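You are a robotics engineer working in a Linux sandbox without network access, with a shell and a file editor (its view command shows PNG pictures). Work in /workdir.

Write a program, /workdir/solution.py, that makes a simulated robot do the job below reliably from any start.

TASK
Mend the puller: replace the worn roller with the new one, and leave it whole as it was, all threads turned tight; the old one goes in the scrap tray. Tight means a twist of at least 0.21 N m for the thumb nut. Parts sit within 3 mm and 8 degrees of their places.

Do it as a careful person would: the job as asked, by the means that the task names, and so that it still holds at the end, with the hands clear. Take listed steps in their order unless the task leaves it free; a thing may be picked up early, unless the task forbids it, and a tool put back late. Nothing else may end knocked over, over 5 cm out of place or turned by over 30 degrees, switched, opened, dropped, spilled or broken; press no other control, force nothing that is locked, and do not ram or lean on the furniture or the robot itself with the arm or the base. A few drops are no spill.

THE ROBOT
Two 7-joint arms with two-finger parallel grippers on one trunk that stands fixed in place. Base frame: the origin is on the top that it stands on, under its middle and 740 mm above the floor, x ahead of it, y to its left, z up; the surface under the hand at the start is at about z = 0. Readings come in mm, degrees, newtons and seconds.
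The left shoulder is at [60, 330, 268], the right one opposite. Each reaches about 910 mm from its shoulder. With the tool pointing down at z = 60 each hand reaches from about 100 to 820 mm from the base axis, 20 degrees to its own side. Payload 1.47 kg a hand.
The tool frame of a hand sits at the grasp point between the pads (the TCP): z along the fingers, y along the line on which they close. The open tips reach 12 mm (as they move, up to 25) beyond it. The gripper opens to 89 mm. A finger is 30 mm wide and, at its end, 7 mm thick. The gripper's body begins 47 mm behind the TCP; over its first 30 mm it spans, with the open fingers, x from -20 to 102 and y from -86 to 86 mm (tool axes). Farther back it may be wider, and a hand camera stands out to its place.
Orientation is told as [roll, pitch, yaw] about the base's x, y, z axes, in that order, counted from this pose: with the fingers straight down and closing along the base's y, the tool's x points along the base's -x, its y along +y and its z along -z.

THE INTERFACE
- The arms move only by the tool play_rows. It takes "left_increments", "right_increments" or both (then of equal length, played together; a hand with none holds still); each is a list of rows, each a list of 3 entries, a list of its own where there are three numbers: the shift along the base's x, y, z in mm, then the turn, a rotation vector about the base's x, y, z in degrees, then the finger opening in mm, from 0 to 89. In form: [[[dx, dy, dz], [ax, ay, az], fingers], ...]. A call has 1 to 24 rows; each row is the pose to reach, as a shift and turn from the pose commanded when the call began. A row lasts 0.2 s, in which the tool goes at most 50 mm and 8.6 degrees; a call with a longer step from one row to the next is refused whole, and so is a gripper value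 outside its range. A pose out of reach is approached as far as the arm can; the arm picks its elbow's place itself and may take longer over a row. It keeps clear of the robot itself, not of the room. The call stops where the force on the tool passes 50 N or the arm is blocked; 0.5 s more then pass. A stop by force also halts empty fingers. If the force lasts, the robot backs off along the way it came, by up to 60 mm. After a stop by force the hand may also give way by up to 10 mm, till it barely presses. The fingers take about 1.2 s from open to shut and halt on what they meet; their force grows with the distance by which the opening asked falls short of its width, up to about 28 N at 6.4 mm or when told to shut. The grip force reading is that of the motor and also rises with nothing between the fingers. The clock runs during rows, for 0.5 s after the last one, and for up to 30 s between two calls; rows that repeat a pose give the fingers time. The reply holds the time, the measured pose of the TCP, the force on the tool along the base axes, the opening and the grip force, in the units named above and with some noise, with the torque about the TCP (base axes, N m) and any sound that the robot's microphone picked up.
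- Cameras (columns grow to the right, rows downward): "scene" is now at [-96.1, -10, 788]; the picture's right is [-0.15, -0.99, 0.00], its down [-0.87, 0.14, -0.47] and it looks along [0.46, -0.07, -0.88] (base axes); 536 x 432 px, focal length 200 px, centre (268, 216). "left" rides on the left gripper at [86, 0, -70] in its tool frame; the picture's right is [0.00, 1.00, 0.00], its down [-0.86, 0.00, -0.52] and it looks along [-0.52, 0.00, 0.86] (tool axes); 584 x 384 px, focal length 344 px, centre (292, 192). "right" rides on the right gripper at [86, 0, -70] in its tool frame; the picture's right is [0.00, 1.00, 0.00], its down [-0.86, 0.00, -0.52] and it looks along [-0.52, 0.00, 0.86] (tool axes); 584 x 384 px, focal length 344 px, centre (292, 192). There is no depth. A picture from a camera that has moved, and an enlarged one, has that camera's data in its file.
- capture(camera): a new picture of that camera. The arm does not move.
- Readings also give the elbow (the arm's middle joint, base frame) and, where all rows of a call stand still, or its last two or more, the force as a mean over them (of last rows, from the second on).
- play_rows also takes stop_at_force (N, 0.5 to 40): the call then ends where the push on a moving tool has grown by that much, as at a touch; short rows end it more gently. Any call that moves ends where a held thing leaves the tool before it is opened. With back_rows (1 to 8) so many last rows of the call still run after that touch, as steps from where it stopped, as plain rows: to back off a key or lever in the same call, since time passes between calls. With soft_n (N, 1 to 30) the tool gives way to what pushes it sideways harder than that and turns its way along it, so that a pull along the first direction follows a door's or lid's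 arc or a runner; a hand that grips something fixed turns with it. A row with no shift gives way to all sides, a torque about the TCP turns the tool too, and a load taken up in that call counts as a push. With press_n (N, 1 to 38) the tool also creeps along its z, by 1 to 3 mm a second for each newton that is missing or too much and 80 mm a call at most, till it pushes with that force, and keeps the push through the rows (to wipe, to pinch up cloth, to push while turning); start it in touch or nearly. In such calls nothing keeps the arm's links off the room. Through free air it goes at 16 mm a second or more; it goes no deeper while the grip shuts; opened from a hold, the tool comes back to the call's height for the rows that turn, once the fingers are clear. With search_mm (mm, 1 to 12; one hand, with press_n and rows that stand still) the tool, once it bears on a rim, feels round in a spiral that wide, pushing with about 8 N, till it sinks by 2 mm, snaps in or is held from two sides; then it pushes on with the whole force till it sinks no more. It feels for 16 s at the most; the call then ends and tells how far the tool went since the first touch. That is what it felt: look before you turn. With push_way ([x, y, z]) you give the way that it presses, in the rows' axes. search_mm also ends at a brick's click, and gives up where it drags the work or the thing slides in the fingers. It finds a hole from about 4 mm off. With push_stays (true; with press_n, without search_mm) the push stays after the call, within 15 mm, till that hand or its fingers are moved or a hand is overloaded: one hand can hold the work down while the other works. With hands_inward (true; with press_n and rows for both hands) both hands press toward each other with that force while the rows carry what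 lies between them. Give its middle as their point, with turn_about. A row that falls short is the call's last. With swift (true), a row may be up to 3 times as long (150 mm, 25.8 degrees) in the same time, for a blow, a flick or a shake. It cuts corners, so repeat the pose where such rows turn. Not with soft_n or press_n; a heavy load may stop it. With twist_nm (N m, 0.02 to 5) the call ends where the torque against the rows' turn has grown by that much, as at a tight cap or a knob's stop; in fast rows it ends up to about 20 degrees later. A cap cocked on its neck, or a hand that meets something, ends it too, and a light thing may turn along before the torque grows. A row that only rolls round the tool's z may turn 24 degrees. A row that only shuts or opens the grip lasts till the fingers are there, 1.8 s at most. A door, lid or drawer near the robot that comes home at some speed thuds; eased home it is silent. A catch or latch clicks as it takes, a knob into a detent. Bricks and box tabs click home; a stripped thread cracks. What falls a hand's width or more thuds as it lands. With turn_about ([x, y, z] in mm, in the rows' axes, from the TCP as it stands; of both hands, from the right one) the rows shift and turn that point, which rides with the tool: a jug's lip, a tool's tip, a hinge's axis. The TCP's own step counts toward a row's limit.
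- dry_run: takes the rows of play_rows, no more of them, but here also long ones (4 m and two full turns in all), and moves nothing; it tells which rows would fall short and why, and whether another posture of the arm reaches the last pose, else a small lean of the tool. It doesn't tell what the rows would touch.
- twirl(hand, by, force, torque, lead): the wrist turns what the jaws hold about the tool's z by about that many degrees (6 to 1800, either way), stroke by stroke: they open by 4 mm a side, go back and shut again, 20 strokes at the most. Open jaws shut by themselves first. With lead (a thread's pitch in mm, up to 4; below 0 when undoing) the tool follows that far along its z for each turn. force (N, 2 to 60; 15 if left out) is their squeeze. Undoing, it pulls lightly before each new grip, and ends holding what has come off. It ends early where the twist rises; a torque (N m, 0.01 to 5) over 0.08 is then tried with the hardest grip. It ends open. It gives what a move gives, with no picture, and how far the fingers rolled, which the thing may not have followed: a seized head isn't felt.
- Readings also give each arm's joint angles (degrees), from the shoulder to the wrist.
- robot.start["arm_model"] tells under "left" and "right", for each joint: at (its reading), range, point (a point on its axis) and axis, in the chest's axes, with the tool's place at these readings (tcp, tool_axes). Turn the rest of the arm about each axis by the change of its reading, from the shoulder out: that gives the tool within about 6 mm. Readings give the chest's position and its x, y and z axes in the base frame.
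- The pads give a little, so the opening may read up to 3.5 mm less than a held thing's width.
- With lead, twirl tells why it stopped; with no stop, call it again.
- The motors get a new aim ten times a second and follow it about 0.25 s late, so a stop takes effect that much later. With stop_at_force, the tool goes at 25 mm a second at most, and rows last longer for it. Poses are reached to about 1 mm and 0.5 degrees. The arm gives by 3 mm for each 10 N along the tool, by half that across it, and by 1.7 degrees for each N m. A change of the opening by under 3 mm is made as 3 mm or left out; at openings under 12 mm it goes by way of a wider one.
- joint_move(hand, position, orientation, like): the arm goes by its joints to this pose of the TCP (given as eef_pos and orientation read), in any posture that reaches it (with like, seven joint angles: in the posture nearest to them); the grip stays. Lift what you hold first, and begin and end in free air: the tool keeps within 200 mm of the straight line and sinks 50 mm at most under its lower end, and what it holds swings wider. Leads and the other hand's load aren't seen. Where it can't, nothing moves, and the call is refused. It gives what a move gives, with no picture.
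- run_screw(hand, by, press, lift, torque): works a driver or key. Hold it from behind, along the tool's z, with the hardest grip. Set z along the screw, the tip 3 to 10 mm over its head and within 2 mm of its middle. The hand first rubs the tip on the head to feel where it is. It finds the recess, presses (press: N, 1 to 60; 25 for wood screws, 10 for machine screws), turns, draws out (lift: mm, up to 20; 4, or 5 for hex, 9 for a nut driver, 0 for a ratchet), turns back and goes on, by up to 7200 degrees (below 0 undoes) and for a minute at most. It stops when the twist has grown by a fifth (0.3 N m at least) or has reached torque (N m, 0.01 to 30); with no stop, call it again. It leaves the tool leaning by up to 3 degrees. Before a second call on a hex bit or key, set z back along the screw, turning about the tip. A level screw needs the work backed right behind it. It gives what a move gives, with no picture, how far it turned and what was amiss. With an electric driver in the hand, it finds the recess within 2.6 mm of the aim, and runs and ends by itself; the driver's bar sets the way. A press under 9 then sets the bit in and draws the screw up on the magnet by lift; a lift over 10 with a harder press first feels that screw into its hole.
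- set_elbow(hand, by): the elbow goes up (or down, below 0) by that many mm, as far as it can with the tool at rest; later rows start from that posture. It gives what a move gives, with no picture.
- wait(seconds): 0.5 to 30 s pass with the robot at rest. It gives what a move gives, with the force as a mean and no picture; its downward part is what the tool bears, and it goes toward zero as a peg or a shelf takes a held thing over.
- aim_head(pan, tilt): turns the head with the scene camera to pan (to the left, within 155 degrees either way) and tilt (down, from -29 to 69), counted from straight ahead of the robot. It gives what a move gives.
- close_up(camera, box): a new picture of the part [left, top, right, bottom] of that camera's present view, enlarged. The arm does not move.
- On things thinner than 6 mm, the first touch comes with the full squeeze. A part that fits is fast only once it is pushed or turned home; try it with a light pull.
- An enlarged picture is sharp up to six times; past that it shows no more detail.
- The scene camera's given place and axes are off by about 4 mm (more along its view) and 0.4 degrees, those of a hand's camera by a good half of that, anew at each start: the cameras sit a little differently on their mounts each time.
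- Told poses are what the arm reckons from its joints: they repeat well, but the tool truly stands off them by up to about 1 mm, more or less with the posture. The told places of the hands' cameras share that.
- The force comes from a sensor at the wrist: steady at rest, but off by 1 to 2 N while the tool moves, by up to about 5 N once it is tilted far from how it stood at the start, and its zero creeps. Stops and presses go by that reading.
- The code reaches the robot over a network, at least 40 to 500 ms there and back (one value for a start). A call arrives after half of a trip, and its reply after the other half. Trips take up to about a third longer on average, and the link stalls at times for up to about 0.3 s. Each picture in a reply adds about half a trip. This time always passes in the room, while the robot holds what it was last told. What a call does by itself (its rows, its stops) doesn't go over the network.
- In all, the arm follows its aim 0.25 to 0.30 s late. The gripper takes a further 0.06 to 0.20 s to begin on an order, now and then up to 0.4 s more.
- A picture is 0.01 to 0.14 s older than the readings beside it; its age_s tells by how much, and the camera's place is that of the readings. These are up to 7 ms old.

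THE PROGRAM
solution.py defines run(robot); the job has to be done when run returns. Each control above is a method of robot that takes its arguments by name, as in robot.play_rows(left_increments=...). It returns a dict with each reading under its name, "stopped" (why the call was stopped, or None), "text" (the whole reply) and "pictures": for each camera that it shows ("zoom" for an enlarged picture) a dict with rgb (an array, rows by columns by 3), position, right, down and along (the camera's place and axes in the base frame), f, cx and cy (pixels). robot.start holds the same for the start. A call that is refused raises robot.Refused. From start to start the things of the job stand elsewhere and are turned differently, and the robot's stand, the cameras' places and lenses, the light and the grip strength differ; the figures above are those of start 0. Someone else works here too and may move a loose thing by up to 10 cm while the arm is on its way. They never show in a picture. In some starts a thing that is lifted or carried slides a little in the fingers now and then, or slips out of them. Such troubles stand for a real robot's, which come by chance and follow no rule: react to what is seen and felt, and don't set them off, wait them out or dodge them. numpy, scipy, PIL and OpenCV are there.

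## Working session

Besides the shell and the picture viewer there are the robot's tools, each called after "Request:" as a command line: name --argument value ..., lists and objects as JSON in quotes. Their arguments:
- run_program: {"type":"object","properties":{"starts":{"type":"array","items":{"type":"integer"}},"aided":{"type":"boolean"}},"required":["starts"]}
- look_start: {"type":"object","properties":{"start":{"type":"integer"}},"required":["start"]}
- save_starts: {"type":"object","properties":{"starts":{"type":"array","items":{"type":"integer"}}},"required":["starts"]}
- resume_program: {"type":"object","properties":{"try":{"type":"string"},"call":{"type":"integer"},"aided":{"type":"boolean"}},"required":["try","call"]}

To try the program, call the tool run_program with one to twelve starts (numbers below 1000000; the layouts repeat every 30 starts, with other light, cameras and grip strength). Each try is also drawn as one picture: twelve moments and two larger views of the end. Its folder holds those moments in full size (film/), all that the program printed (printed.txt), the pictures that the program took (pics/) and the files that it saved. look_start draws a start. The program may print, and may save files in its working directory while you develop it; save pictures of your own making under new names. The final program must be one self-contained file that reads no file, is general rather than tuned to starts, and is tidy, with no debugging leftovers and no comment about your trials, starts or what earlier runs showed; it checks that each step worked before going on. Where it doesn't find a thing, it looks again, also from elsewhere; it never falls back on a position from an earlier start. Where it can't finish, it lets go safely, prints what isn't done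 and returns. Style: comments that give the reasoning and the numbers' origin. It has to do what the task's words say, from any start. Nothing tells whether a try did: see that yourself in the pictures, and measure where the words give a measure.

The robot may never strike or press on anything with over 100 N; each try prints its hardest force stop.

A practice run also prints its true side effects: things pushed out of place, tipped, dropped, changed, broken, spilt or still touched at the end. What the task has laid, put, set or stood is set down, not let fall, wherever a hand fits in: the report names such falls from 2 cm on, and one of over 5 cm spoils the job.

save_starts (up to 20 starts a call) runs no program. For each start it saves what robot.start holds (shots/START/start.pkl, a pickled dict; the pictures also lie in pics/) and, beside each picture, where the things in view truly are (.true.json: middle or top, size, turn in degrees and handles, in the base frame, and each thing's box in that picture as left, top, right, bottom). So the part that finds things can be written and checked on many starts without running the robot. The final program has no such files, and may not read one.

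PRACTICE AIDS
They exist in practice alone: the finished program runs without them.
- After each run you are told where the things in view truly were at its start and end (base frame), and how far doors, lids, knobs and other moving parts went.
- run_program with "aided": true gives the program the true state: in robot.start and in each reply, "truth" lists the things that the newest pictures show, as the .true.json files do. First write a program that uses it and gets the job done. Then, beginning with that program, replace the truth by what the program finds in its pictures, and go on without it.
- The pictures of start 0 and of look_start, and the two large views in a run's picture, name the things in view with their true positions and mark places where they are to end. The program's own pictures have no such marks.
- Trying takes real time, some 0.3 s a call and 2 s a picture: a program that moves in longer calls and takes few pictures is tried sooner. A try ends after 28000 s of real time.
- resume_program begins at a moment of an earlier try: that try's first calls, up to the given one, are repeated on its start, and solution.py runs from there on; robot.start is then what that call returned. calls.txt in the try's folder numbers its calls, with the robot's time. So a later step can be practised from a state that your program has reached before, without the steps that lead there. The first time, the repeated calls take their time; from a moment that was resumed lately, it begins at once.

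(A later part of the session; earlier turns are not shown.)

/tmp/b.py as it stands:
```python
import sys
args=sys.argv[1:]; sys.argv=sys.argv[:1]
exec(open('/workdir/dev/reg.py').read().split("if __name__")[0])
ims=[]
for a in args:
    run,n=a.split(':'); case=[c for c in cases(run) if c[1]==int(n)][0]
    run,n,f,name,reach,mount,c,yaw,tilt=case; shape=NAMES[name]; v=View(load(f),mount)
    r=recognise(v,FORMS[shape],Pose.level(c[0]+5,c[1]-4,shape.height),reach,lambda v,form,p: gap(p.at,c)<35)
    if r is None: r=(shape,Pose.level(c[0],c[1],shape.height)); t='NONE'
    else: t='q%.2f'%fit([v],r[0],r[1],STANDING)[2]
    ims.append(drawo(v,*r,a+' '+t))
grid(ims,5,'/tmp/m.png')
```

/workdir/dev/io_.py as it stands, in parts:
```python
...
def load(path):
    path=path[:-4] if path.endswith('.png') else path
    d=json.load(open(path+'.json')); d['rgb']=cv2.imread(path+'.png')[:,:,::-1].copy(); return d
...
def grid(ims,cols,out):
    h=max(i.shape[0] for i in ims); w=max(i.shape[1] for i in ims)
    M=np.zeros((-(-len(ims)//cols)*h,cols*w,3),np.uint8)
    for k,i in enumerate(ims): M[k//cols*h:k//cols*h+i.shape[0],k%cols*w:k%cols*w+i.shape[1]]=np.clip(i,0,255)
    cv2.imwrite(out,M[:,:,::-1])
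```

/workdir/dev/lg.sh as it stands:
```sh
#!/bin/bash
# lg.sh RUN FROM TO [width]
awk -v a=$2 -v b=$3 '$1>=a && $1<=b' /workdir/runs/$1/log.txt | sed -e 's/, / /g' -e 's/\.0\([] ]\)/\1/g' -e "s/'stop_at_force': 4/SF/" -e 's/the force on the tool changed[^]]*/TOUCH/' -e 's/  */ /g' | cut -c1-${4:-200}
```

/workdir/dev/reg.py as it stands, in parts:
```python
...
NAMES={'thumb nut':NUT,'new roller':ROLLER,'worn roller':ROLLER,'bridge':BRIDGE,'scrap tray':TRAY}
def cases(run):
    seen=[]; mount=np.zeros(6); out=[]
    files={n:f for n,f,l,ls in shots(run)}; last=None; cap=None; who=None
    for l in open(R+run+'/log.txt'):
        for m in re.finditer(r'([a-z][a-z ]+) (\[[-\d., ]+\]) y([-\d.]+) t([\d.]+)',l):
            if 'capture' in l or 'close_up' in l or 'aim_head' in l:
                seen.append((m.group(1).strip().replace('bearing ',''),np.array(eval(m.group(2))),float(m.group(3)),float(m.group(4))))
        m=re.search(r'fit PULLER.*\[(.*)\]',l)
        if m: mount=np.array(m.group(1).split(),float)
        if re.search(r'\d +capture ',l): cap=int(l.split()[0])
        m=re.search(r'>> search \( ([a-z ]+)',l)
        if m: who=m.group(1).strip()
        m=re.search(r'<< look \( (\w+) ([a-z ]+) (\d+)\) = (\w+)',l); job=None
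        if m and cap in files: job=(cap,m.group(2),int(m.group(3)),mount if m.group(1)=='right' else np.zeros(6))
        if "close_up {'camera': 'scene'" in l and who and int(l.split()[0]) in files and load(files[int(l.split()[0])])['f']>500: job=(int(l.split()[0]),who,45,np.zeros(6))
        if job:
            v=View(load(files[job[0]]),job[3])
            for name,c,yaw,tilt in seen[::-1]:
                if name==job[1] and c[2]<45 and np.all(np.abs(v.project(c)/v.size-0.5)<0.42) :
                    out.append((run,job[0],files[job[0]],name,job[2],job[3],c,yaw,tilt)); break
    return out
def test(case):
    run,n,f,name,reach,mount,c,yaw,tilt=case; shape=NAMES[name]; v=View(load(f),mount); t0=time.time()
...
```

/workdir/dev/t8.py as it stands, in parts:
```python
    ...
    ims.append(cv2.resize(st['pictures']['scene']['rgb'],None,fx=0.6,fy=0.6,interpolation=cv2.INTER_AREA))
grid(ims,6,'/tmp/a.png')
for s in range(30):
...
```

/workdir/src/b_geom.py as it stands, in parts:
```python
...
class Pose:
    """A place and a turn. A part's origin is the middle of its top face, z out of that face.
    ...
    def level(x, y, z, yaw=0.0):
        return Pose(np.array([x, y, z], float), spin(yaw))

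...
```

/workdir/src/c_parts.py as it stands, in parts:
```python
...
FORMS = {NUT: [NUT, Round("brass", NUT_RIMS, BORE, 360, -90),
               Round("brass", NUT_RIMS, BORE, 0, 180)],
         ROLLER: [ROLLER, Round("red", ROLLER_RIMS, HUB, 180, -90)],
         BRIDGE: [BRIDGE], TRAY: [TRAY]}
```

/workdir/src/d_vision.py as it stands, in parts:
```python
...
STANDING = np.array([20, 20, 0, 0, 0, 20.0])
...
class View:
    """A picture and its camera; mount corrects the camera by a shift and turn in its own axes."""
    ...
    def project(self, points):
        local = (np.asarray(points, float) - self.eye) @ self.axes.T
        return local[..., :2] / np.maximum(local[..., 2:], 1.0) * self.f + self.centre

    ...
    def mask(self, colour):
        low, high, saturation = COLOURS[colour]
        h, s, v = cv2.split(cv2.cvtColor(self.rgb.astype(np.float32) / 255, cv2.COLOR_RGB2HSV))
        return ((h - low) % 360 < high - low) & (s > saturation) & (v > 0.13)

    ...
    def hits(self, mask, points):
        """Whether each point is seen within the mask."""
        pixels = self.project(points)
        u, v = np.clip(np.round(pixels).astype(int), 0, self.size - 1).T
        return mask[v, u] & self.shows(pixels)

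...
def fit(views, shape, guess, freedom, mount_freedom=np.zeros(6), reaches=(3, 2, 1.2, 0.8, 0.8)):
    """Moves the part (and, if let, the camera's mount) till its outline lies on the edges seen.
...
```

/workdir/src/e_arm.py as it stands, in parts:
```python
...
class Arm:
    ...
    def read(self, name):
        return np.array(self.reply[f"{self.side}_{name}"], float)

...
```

```bash
cd /workdir; python - <<'EOF'
s=open('dev/reg.py').read()
s=s.replace("    return out\ndef test","""    keep=[]; sigs=[]
    for c in out:
        v=View(load(c[2])); sig=(c[3],tuple(c[6]),tuple((v.eye/8).round()),round(v.f/50))
        if sig not in sigs: sigs.append(sig); keep.append(c)
    return keep
def test""")
s=s.replace("""            for name,c,yaw,tilt in seen[::-1]:
                if name==job[1] and c[2]<45 and np.all(np.abs(v.project(c)/v.size-0.5)<0.42) :
                    out.append((run,job[0],files[job[0]],name,job[2],job[3],c,yaw,tilt)); break""","""            tol=np.array([0.12,0.3]) if v.f<500 else 0.3
            for name,c,yaw,tilt in seen[::-1]:
                if name==job[1] and c[2]<45 and np.all(np.abs(v.project(c)/v.size-0.5)<tol) :
                    if v.hits(cv2.dilate(v.mask(NAMES[name].colour).astype(np.uint8),np.ones((15,15)))>0,c[None])[0]: out.append((run,job[0],files[job[0]],name,job[2],job[3],c,yaw,tilt))
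                    break""")
open('dev/reg.py','w').write(s)
EOF
export OMP_NUM_THREADS=1 OPENBLAS_NUM_THREADS=1; time python dev/reg.py all '022_*'
```

```text
('bridge', 0) 20 err med 1.2 max 7.1 q [0.98 0.99 1.  ] t max 0.3
('new roller', 0) 39 err med 1.6 max 9.9 q [0.97 0.98 0.99] t max 0.9
('new roller', 1) 9 err med 2.5 max 9.2 q [0.73 0.79 0.96] t max 0.9
('scrap tray', 0) 3 err med 0.8 max 2.1 q [0.85 0.85 0.85] t max 0.3
('thumb nut', 0) 39 err med 0.8 max 12.7 q [0.66 0.88 0.95] t max 1.1
('thumb nut', 1) 33 err med 1.4 max 8.1 q [0.7  0.72 0.85] t max 1.4
('thumb nut', 2) 7 err med 1.1 max 9.1 q [0.88 0.89 0.94] t max 1.1
('worn roller', 0) 3 err med 1.3 max 2.0 q [0.93 0.93 0.95] t max 0.8
('worn roller', 1) 6 err med 1.0 max 2.7 q [0.89 0.9  0.94] t max 0.8
BAD 022_start11 245 thumb nut want 1 got None err 0.0 q 0.00
BAD 022_start11 419 thumb nut want -1 got 2 err 8.4 q 0.84
BAD 022_start11 424 thumb nut want -1 got 2 err 1.0 q 0.75
BAD 022_start13 253 thumb nut want 1 got 0 err 6.7 q 0.70
BAD 022_start13 373 thumb nut want 0 got None err 0.0 q 0.00
BAD 022_start13 386 thumb nut want 0 got None err 0.0 q 0.00
BAD 022_start13 392 thumb nut want 0 got None err 0.0 q 0.00
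BAD 022_start13 428 thumb nut want 0 got None err 0.0 q 0.00
BAD 022_start13 435 thumb nut want 0 got None err 0.0 q 0.00
BAD 022_start13 459 thumb nut want 0 got None err 0.0 q 0.00
BAD 022_start19 188 worn roller want -1 got 1 err 15.0 q 0.79
BAD 022_start19 193 worn roller want -1 got None err 0.0 q 0.00
BAD 022_start19 208 worn roller want -1 got 1 err 14.2 q 0.76
BAD 022_start19 232 worn roller want -1 got None err 0.0 q 0.00
BAD 022_start19 235 worn roller want -1 got None err 0.0 q 0.00
BAD 022_start19 473 thumb nut want 0 got None err 0.0 q 0.00
BAD 022_start19 742 thumb nut want 0 got None err 0.0 q 0.00
BAD 022_start24 157 thumb nut want 1 got None err 0.0 q 0.00
BAD 022_start28 279 thumb nut want 1 got None err 0.0 q 0.00
BAD 022_start28 287 thumb nut want 1 got 0 err 4.0 q 0.67
BAD 022_start28 343 thumb nut want 1 got 0 err 4.6 q 0.78
BAD 022_start6 179 worn roller want -1 got None err 0.0 q 0.00
BAD 022_start6 197 worn roller want -1 got None err 0.0 q 0.00
BAD 022_start6 204 worn roller want -1 got None err 0.0 q 0.00
BAD 022_start6 265 bridge want 0 got None err 0.0 q 0.00
BAD 022_start6 273 bridge want 0 got None err 0.0 q 0.00
BAD 022_start6 368 thumb nut want 1 got None err 0.0 q 0.00
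BAD 022_start6 618 thumb nut want 1 got None err 0.0 q 0.00
BAD 022_start6 754 thumb nut want 1 got None err 0.0 q 0.00
BAD 022_start6 956 thumb nut want 1 got None err 0.0 q 0.00
real	1m33.139s
user	2m21.092s
sys	0m4.089s
```

```bash
cd /workdir; python - <<'EOF'
s=open('/tmp/b.py').read()
s=s.replace("if r is None: r=(shape,Pose.level(c[0],c[1],shape.height)); t='NONE'","""if r is None or 80<tilt<100 and not r[0].lies:
        form=FORMS[shape][1] if 80<tilt<100 else shape
        fs=[fit([v],form,Pose.level(c[0]+dx,c[1]+dy,form.height,yaw+k),STANDING) for k in (90,-90) for dx in (-4,0,4) for dy in (-4,0,4)]
        b=max(fs,key=lambda f:f[2]); r=(form,b[0]); t='MISS best q%.2f'%b[2]""").replace("a+' '+t)","a[4:]+' '+t,330)").replace('grid(ims,5','grid(ims,6')
open('/tmp/b.py','w').write(s)
EOF
python /tmp/b.py 022_start11:245 022_start11:424 022_start13:253 022_start13:373 022_start13:386 022_start13:428 022_start19:473 022_start19:742 022_start24:157 022_start28:279 022_start28:287 022_start28:343 022_start6:265 022_start6:273 022_start6:368 022_start6:618 022_start6:754 022_start6:956
```

```text
(no output)
```

View /tmp/m.png

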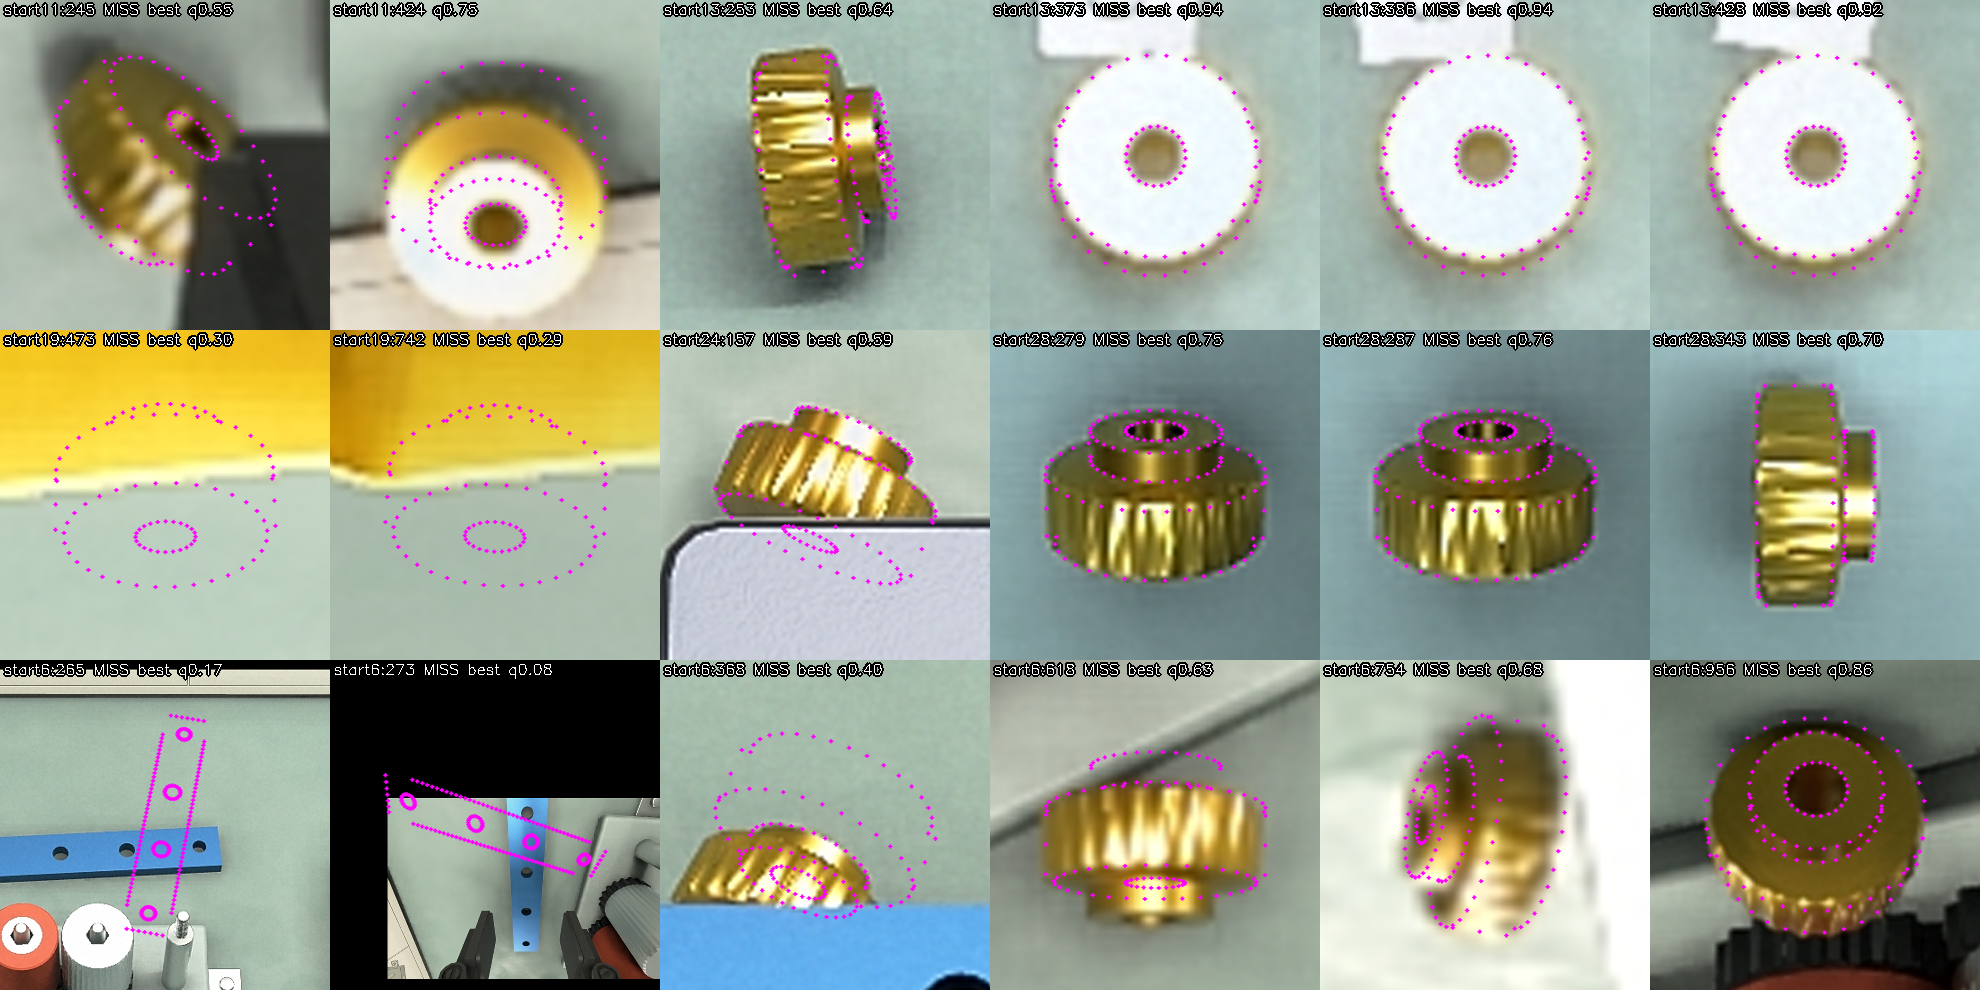

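```bash
cd /workdir; dev/lg.sh 022_start26 544 570 260 | grep -E "play|join|dry" | sed -e 's/F \[[^]]*\] M [-0-9.]*//' | cut -c1-250 | tail -18; grep -A3 -E "^ *56[345] " runs/022_start26/calls.txt | head -8 | cut -c1-200; dev/lg.sh 022_start11 604 612 300 | grep -E "play|join|dry|REF" | sed -e 's/F \[[^]]*\] M [-0-9.]*//' | cut -c1-200
```

```text
 552 916.5 play r 1 [0 0 0] [-0 0 -0] 50.4 -> [411.5 168 78.6] [0 15.2 -125]  w 50.5 j137 [-98 102 145] 
 553 920 play r 7 [7.4 10.6 -48.4] [0 0 0] 50.4 {SF.0} -> [419.3 178.2 30.1] [0 15.2 -125]  w 50.5 j137 [-102 104 147] 
 554 921.6 play r 1 [0 0 0] [0 0 0] 0 -> [418.9 178.3 30.3] [0 15.2 -125]  w 27.5 j137 [-102 104 147] 
 555 921.6 dry right every row is in reach
 556 924.7 play r 7 [0 0 122] [0 0 -0] 0 -> [419.2 178.5 151.4] [0 15.1 -125]  w 27.5 j137 [-108 100 157] 
 557 926 play r 3 [10 -53.1 0.1] [-0 0 -19.4] 42.4 -> [428.9 125.7 152.6] [-0.1 15.2 -144.5]  w 42 j137 [-96 96 161] ['heard: thud']
 558 927.7 play r 1 [0 0 0] [0 0 0] 0 -> [429.3 125.6 152.5] [0 15.1 -144.5]  w 0 j137 [-97 96 162] 
 559 929.6 play r 1 [0 0 0] [0 0 0] 64 -> [429.2 125.6 152.4] [0 15.1 -144.4]  w 64.5 j137 [-97 96 162] 
 560 930.5 play r 1 [-0 -0 28.1] [-0 0 0] 64 -> [428.7 125.3 180] [0.1 15.1 -144.5]  w 64.5 j137 [-98 95 163] 
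 561 933 play r 8 [-99.7 7.5 0] [-13.9 7.1 54.2] 64 -> [329.2 132.7 180] [0.1 -0.1 -89.7]  w 64.5 j137 [-96 103 121] 
 563 934.8 play r 5 [0 0 150] [-0 -0 -0] 64 -> [329.3 133.7 235.4] [0.2 0.1 -89.8]  w 64.5 j137 [-112 141 139] ['right hand out of reach approached as far as the arm can: row 2 (row 2: joint 6 at its end (1 is at the shoulder); short by
 564 940.3 play r 24 [18.9 -547.3 55.4] [0.1 0.1 -93.8] 64 -> [348.5 -414 290.9] [-0.1 0.1 176.3]  w 64.5 j137 [-102 67 142] 
 565 943.8 play r 17 [-137.7 -330 39.2] [0.1 -0 -66.4] 64 -> [257.6 -639.7 320.8] [-0.2 0.3 125.5]  w 64.5 j137 [-175 88 145] ['right hand out of reach approached as far as the arm can: row 14 (row 14: joint 1 at its end (1 is at the shoul
 566 946.9 join l {'hand': 'left' 'position': [210.48886306329425 743.3647531457996 329.99999999999994] 'orientation': [0 0 -109.99999999999999] 'like': [-70 0 0 100 0 80 0]} -> [210.7 743.2 330.6] [-0.1 0.1 -109.9]  w 88.8 j137 [-70 0
 567 948.6 play r 1 [0 0 9.2] [-0 -0 -0] 64 -> [256.8 -639.3 329.8] [0.1 0.6 125.6]  w 64.5 j137 [-175 86 144] 
 568 950.3 play r 4 [-47.1 -103.9 -0] [0.2 0.3 -15.5] 64 -> [257.7 -639.7 330.4] [0.1 0.6 125.6]  w 64.5 j137 [-175 88 146] ['right hand out of reach approached as far as the arm can: row 1 (row 1: joint 1 at its end (1 is at the shoulde
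 569 951.2 play r 4 [-47.2 -103.9 -0.4] [0.6 0.2 -15.6] 64 -> [258.8 -640.4 332.5] [0.1 0.8 125.6]  w 64.5 j137 [-176 90 148] ['right hand out of reach approached as far as the arm can: row 1 (row 1: joint 1 at its end (1 is at the shou
 570 952.1 play r 4 [-48.3 -103.2 -2.5] [0.8 0.3 -15.6] 64 -> [258.6 -641.6 332.2] [0.4 1.2 125.6]  w 64.5 j137 [-175 90 148] ['right hand out of reach approached as far as the arm can: row 1 (row 1: joint 1 at its end (1 is at the shou
563 934.8 s play_rows
564 940.3 s play_rows
565 943.8 s play_rows
566 946.9 s joint_move
567 948.6 s play_rows
568 950.3 s play_rows
 605 1077.5 join l {'hand': 'left' 'position': [210.38886306329425 743.4647531457997 329.99999999999994] 'orientation': [0 0 -109.99999999999999] 'like': [-70 0 0 100 0 80 0]} -> [210.1 743.6 330.4] [
 606 1079.9 play r 5 [0 0 150] [0 -0 -0] 50.4 -> [311.3 -144.5 329.1] [0 0.2 73]  w 50.4 j137 [-37 44 104] 
 607 1085.3 play r 24 [-39.8 -485.5 -0] [0.1 -0 31.7] 50.4 -> [271.2 -629.5 329.5] [-0.2 -0.4 104.7]  w 50.4 j137 [-52 -2 21] 
 608 1086.8 play r 4 [-61.1 -113.6 0] [0 0 5.3] 50.4 -> [209.8 -744.4 330] [-0.1 0 110]  w 50.4 j137 [-56 -13 1] 
 609 1090.1 join r {'hand': 'right' 'position': [210.38886306329425 -743.4647531457997 329.99999999999994] 'orientation': [0 0 109.99999999999999] 'like': [-170 0 100 100 0 80 0]} -> [210.4 -743.5 329
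 610 1090.1 dry left left hand would fall short: row 17 18 19 (row 17: the arm would meet the other arm; short by 21 mm and 3 degrees; another posture of the arm reaches the last pose)
 611 1090.1 REFUSED joint_move it found no way there; nothing moved
 612 1093.4 join r {'hand': 'right' 'position': [210.38886306329425 -743.4647531457997 329.99999999999994] 'orientation': [0 0 109.99999999999999] 'like': [-70 0 0 100 0 80 0]} -> [210.7 -743 329.8] [
```

```bash
cd /workdir; python dev/ev.py 022_start6 300 370; dev/lg.sh 022_start6 322 357 260 | grep -E "play|join|dry|>>" | sed -e 's/M [-0-9.]*//' -e 's/j137.*\]//' | cut -c1-150 | tail -28
```

```text
303 {nut 293 162 8 y-69 t180} | 303 search | 314 G (right 240 -15) | 324 pick | 324 put_down | 356 !! sink Dropped (thumb nut) | 360 {nut 283 12 14 y-116 t90} | 360 {worn 261 -263 26 y-1 t90} | 360 {scrap tray 262 -259 20 y-92 t0} | 360 search
 333 609.2 >> set_down ( right <357.40 -23.63 24.16 y-96.3 t65.0>)
 334 614 play r 20 [-0 -0 -127] [0 0 0] 0 {SF.0} -> [359.3 -22.5 53.5] [1.8 65 -94.4] F [-0.3 -0.7 -1.9]  w 29.6  ['the right forearm leant on somethi
 335 614.8 play r 1 [-0 -0.1 0] [0 0 0] 0 -> [359.2 -22.6 53.6] [1.7 65.1 -94.5] F [-0.4 -0.6 -1.9]  w 29.6 
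 336 615.9 play r 18 [-0 -0 -34.3] [0 0 0] 0 {SF.0} -> [361.3 -21.7 52.6] [3.6 65 -92.6] F [-0.5 -0.9 -2.1]  w 29.6  ['the right forearm leant on some
 337 616.8 play r 1 [-0.1 -0.1 0] [0 0 0] 0 -> [361.3 -21.7 52.6] [3.7 65.1 -92.5] F [-0.6 -0.7 -2.1]  w 29.6 
 338 617.9 play r 18 [-0 -0 -33.4] [0 0 0] 0 {SF.0} -> [363.1 -21.1 52.6] [5.3 65.1 -90.9] F [-0.4 -1.1 -2.2]  w 29.6  ['the right forearm leant on so
 339 617.9 dry right every row is in reach
 340 619.8 play r 5 [-0 -0 93.6] [0 -0 -0] 0 -> [362.9 -21.3 146.2] [5.2 65.1 -91] F [-0.7 -0.5 -2.4]  w 29.6 
 341 621.5 play r 5 [-3.1 77.4 -0] [-0.1 2.2 5.5] 0 -> [360.1 56.3 146.3] [-0.1 65 -90.4] F [-0.5 -0.5 -2.3]  w 29.6 
 341 621.5 >> set_down ( right <359.92 56.22 24.16 y-90.2 t65.0>)
 342 628.1 play r 20 [-0 -0 -127] [0 0 0] 0 {SF.0} -> [366.1 59.2 51.5] [1.9 65.3 -88.2] F [-0.4 -0.6 -2.5]  w 29.6  ['the right forearm leant on some
 343 629 play r 1 [-0.1 -0.1 0] [0 0 0] 0 -> [366.2 59 51.1] [1.8 65.3 -88.3] F [-0.6 -0.7 -2.6]  w 29.6 
 344 631.4 play r 18 [-0 -0 -32.3] [0 0 0] 0 {SF.0} -> [366.9 61.5 38.3] [3.6 65.6 -86.4] F [-0.3 -0.6 -2.5]  w 29.6  ['the right forearm leant on som
 345 632.2 play r 1 [-0 -0.1 0] [0 0 0] 0 -> [366.9 61.6 38.4] [3.6 65.6 -86.4] F [-0.3 -0.4 -2.5]  w 29.6 
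 346 634.8 play r 18 [-0 -0 -19.1] [0 0 0] 0 {SF.0} -> [372.5 64 51.3] [5.7 65.9 -84.3] F [-0.4 -1 -2.4]  w 29.6  ['the right forearm leant on somethi
 347 634.8 dry right every row is in reach
 348 636.6 play r 5 [0 0 94.9] [-0 0 -0] 0 -> [372.2 63.6 145.8] [5.5 65.9 -84.4] F [-0.4 -0.7 -2.5]  w 29.6 
 349 638.6 play r 7 [-9.5 -100.4 0.1] [-0 2.6 -46.4] 0 -> [362.8 -36.8 146.1] [-0.2 65 -136.1] F [-1.5 -1.6 -1.1]  w 29.6 
 349 638.6 >> set_down ( right <362.92 -36.54 24.16 y-135.9 t65.0>)
 350 643.8 play r 20 [-0 -0 -127] [0 0 0] 0 {SF.0} -> [361.4 -35.7 43.6] [-0.1 65.1 -135.8] F [-1.8 -1.8 -1]  w 29.6  ['the right forearm leant on som
 351 644.6 play r 1 [-0.3 -0.3 0] [0 0 0] 0 -> [361.4 -35.7 43.7] [-0.1 65.2 -135.7] F [-1.5 -2.2 -1.3]  w 29.6 
 352 645.6 play r 18 [-0 -0 -24.4] [0 0 0] 0 {SF.0} -> [360.8 -35.4 44.4] [0.2 65.3 -135.3] F [-1.8 -1.8 -1.2]  w 29.6  ['the right forearm leant on s
 353 645.6 dry right every row is in reach
 354 647.5 play r 6 [0 -0 101.8] [0 -0 -0] 0 -> [360.9 -35.1 145.8] [0.2 65.2 -135.3] F [-1.3 -2 -1.1]  w 29.6 
 355 649.8 play r 8 [0.1 131.6 0.1] [-0.2 0.2 47.8] 0 -> [360.8 96.2 145.8] [0.2 65 -87.8] F [0 -0.6 -2.2]  w 29.6 
 355 649.8 >> set_down ( right <360.96 96.24 24.16 y-87.7 t65.0>)
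 356 653.1 play r 20 [-0 -0 -126.9] [0 0 0] 0 {SF.0} -> [360.9 96 74] [0.2 65.1 -87.8] F [-0.3 -0.8 -2.2]  w 0  ['hardest press of base trunk or arm s
 357 654.7 play r 1 [0 0 0] [0 0 0] 64 -> [361 96.1 73.9] [0.2 65 -87.8] F [-0.2 -0.7 -2]  w 63.6 
```

```bash
cd /workdir && wc -l src/*.py && cat src/a_head.py src/b_geom.py src/c_parts.py
```

```text
   15 src/a_head.py
   82 src/b_geom.py
  146 src/c_parts.py
  304 src/d_vision.py
  270 src/e_arm.py
  713 src/f_job.py
 1530 total
"""Mend the film puller: nuts off, bridge off, worn roller to the scrap tray, new roller on,
bridge on, nuts on and tight.

Lengths are in mm and angles in degrees, in the base frame unless said otherwise. The robot
stands on the bench, so the bench is z = 0. Only the sizes of the parts are built in; every
place is measured in pictures.
"""
import functools
import itertools
from dataclasses import dataclass

import cv2
import numpy as np
from scipy.spatial.transform import Rotation


# ------------------------------------------------------------------------------ geometry

UP = np.array([0.0, 0.0, 1.0])


def spin(angle):
    """The turn by this angle about the vertical."""
    return Rotation.from_euler("z", angle, degrees=True)


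def pitch(angle):
    """The turn by this angle about y, the line on which the fingers close."""
    return Rotation.from_euler("y", angle, degrees=True)


def wrap(angle, period=360.0):
    """The angle's equivalent that is nearest to zero."""
    return (angle + period / 2) % period - period / 2


def gap(a, b):
    """Distance between two points as seen from above."""
    return float(np.hypot(a[0] - b[0], a[1] - b[1]))


@dataclass
class Pose:
    """A place and a turn. A part's origin is the middle of its top face, z out of that face.

    A hand's origin is the TCP and its turn is the orientation as the robot tells it, so its
    z points up the wrist, its fingers close along y and its camera stands out towards -x.
    """
    at: np.ndarray
    turn: Rotation

    @staticmethod
    def level(x, y, z, yaw=0.0):
        return Pose(np.array([x, y, z], float), spin(yaw))

    @property
    def yaw(self):
        x = self.turn.apply([1, 0, 0])
        return float(np.degrees(np.arctan2(x[1], x[0])))

    @property
    def axis(self):
        return self.turn.apply(UP)

    @property
    def tilt(self):
        return float(np.degrees(np.arccos(np.clip(self.axis[2], -1, 1))))

    def __mul__(self, other):
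        return Pose(self.place(other.at), self.turn * other.turn)

    def inverse(self):
        return Pose(-self.turn.inv().apply(self.at), self.turn.inv())

    def place(self, points):
        return self.turn.apply(points) + self.at

    def raised(self, by):
        return Pose(self.at + by * UP, self.turn)

    def at_height(self, z):
        return self.raised(z - self.at[2])

    def back(self, by):
        """Drawn back along its own z."""
        return Pose(self.at + by * self.axis, self.turn)

    def spun(self, angle):
        """Turned about its own z."""
        return Pose(self.at, self.turn * spin(angle))

    def nudged(self, step):
        """Shifted by step[:3] and turned by the rotation vector step[3:], in base axes."""
        return Pose(self.at + step[:3], Rotation.from_rotvec(step[3:], degrees=True) * self.turn)


ORIGIN = Pose.level(0, 0, 0)

# ------------------------------------------------------------------------------ the parts
# Sizes are measured in enlarged pictures. An outline is an array of edge samples, each a point
# and the edge's direction there, in the part's own frame.

STUD_X, SHAFT_X = 72.0, 23.0        # along the bridge, from its middle
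BRIDGE_TOP, ROLLER_TOP, NUT_TOP = 94.0, 82.0, 110.0     # heights in the whole puller
TRAY_FLOOR = 4.0
PITCH = 1.25                        # M8, right-handed


def arc(radius, z=0.0, x=0.0, count=32, start=0.0, sweep=360.0):
    a = np.radians(start + sweep * (np.arange(count) + 0.5) / count)
    c, s, one = np.cos(a), np.sin(a), np.ones(count)
    return np.c_[x + radius * c, radius * s, z * one, -s, c, 0 * one]


def line(a, b, count):
    a, b = np.array(a, float), np.array(b, float)
    share = np.linspace(0.1, 0.9, count)[:, None]       # corners are blurred: keep off them
    return np.c_[a + share * (b - a), np.tile((b - a) / np.linalg.norm(b - a), (count, 1))]


def polygon(corners, spacing):
    sides = zip(corners, np.roll(corners, -1, 0))
    return np.vstack([line(a, b, max(3, int(np.linalg.norm(b - a) / spacing))) for a, b in sides])


def rectangle(length, width, z=0.0):
    return np.array([[x * length / 2, y * width / 2, z]
                     for x, y in ((1, 1), (-1, 1), (-1, -1), (1, -1))])


@dataclass(eq=False)
class Shape:
    """A part as it stands in the puller, or another form in which it can rest."""
    colour: str
    face: np.ndarray        # outline of the top face
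    body: np.ndarray        # points whose hull is the part
    symmetry: float         # it looks the same after this turn; 0 for a round part
    upright = ORIGIN

    def outline(self, eye):
        return self.face

    @property
    def top(self):
        """The shape with only its top face's edges, which are the sharpest and never hidden."""
        return Shape(self.colour, self.face, self.body, self.symmetry)

    def turned_like(self, pose, other):
        """Of the poses that look the same as this one, that with the yaw nearest to the other's."""
        turn = wrap(other.yaw - pose.yaw)
        return pose.spun(turn - wrap(turn, self.symmetry) if self.symmetry else turn)

    def pillars(self, pose):
        """Upright cylinders (x, y, radius, top) that stand for it: one, or a fence of them."""
        if self.symmetry < 180:
            return [(*pose.at[:2], self.radius + 2, pose.at[2])]
        halves = np.maximum(np.abs(self.body[:, :2]).max(0) - 6, 0)
        xs, ys = (np.linspace(-half, half, int(half / 7) + 2) for half in halves)
        return [(*pose.place([x, y, 0])[:2], 8, pose.at[2])
                for x in xs for y in ys if abs(x) == xs[-1] or abs(y) == ys[-1]]

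    @property
    def lies(self):
        return abs(self.upright.axis[2]) < 0.5

    @property
    def grip_turns(self):
        """The turns of the hand at which the fingers can close on it."""
        return range(0, 360, self.symmetry or 30)

    @property
    def height(self):
        return -self.body[:, 2].min()

    @property
    def radius(self):
        return np.hypot(self.body[:, 0], self.body[:, 1]).max()


class Round(Shape):
    """A part given by its rims (radius, z) from the top down and the marks on either end, pitched
    over by an angle. On its side, its origin is over its middle and its top is towards -x."""

    def __init__(self, colour, rims, marks, symmetry=0, angle=0):
        self.rims, self.marks = np.array(rims, float), marks
        points = np.vstack([marks[:1]] + [arc(r, z, count=20, start=-9) for r, z in rims])[:, :3]
        turned = pitch(angle).apply(points)
        middle = (turned.min(0) + turned.max(0)) / 2
        self.upright = Pose(-np.r_[middle[:2], turned[:, 2].max()], pitch(angle))
        super().__init__(colour, np.vstack([arc(*rims[0], count=40), marks]),
                         turned + self.upright.at, symmetry)

    @property
    def grip_turns(self):
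        return range(0, 360, 90) if self.lies else super().grip_turns

    def outline(self, eye):
        """What shows from there of the rims, the marks and the lines where the sides turn away."""
        eye = self.upright.inverse().place(eye)
        radii, heights = self.rims.T
        edges = [arc(r, z) for r, z in self.rims]
        edges.append(self.marks + [0, 0, 0 if eye[2] > 0 else heights[-1], 0, 0, 0])
        for r, upper, lower in zip(np.maximum(radii[:-1], radii[1:]), heights, heights[1:]):
            half = np.arccos(r / max(gap(eye, ORIGIN.at), r))
            for angle in np.degrees(np.arctan2(eye[1], eye[0]) + np.array([half, -half])):
                rim = spin(angle).apply([r, 0, 0])
                edges.append(line(rim + upper * UP, rim + lower * UP, int(upper - lower) // 3))
        edges = np.vstack(edges)
        rays = eye - edges[:, :3]
        rays /= np.linalg.norm(rays, axis=1, keepdims=True)
        x, y, z = (edges[:, None, :3] + np.arange(1, 30)[:, None] * rays[:, None]).T
        hidden = np.hypot(x, y) < np.interp(-z, -heights, radii, 0, 0) - 0.3
        edges = edges[~hidden.any(0)]
        return np.c_[self.upright.place(edges[:, :3]), self.upright.turn.apply(edges[:, 3:])]


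class Heap(Shape):
    """The rough bulk of a part that has fallen against something and so fits no other form."""
    grip_turns = range(0, 360, 30)


# A nut is a knurled disc on a collar. A roller's two ends are alike, and so are the bridge's faces.
NUT_RIMS, BORE = [(14.05, 0), (15.2, -10.2), (9, -12), (9, -16)], arc(4.15, count=24)
ROLLER_RIMS, HUB = [(21, -0.45), (22, -60)], arc(12.05, count=40)
HEXAGON = polygon(arc(6.9, count=6, start=-30)[:, :3], 1.1)
NUT = Round("brass", NUT_RIMS, BORE)
ROLLER = Round("red", ROLLER_RIMS, np.vstack([HUB, HEXAGON]), 60)
BAR = np.vstack([polygon(rectangle(172, 30), 4)] +
                [arc(5.45, x=x, count=24) for x in (-SHAFT_X, SHAFT_X)])
BRIDGE = Shape("blue", np.vstack([BAR] + [arc(4.6, x=x, count=24) for x in (-STUD_X, STUD_X)]),
               np.vstack([rectangle(length, 30, z) for length in (172, 124, 74, 24)
                          for z in (0, -10)]), 180)
# The whole puller from above: the nuts stand on the bridge and hide its ends.
PULLER = Shape("blue", np.vstack([BAR[np.abs(BAR[:, 0]) < 50]] +
                                 [NUT.face + [x, 0, 16, 0, 0, 0] for x in (-STUD_X, STUD_X)]),
               np.vstack([rectangle(110, 30, z) for z in (0, -10)]), 180)
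TRAY = Shape("brass", polygon(rectangle(150, 120), 5),
             np.vstack([rectangle(144, 114, z) for z in (0, -40)]), 180)
# How each can rest on the bench; a quarter turn leads from one form to the one before it.
FORMS = {NUT: [NUT, Round("brass", NUT_RIMS, BORE, 360, -90),
               Round("brass", NUT_RIMS, BORE, 0, 180)],
         ROLLER: [ROLLER, Round("red", ROLLER_RIMS, HUB, 180, -90)],
         BRIDGE: [BRIDGE], TRAY: [TRAY]}
```

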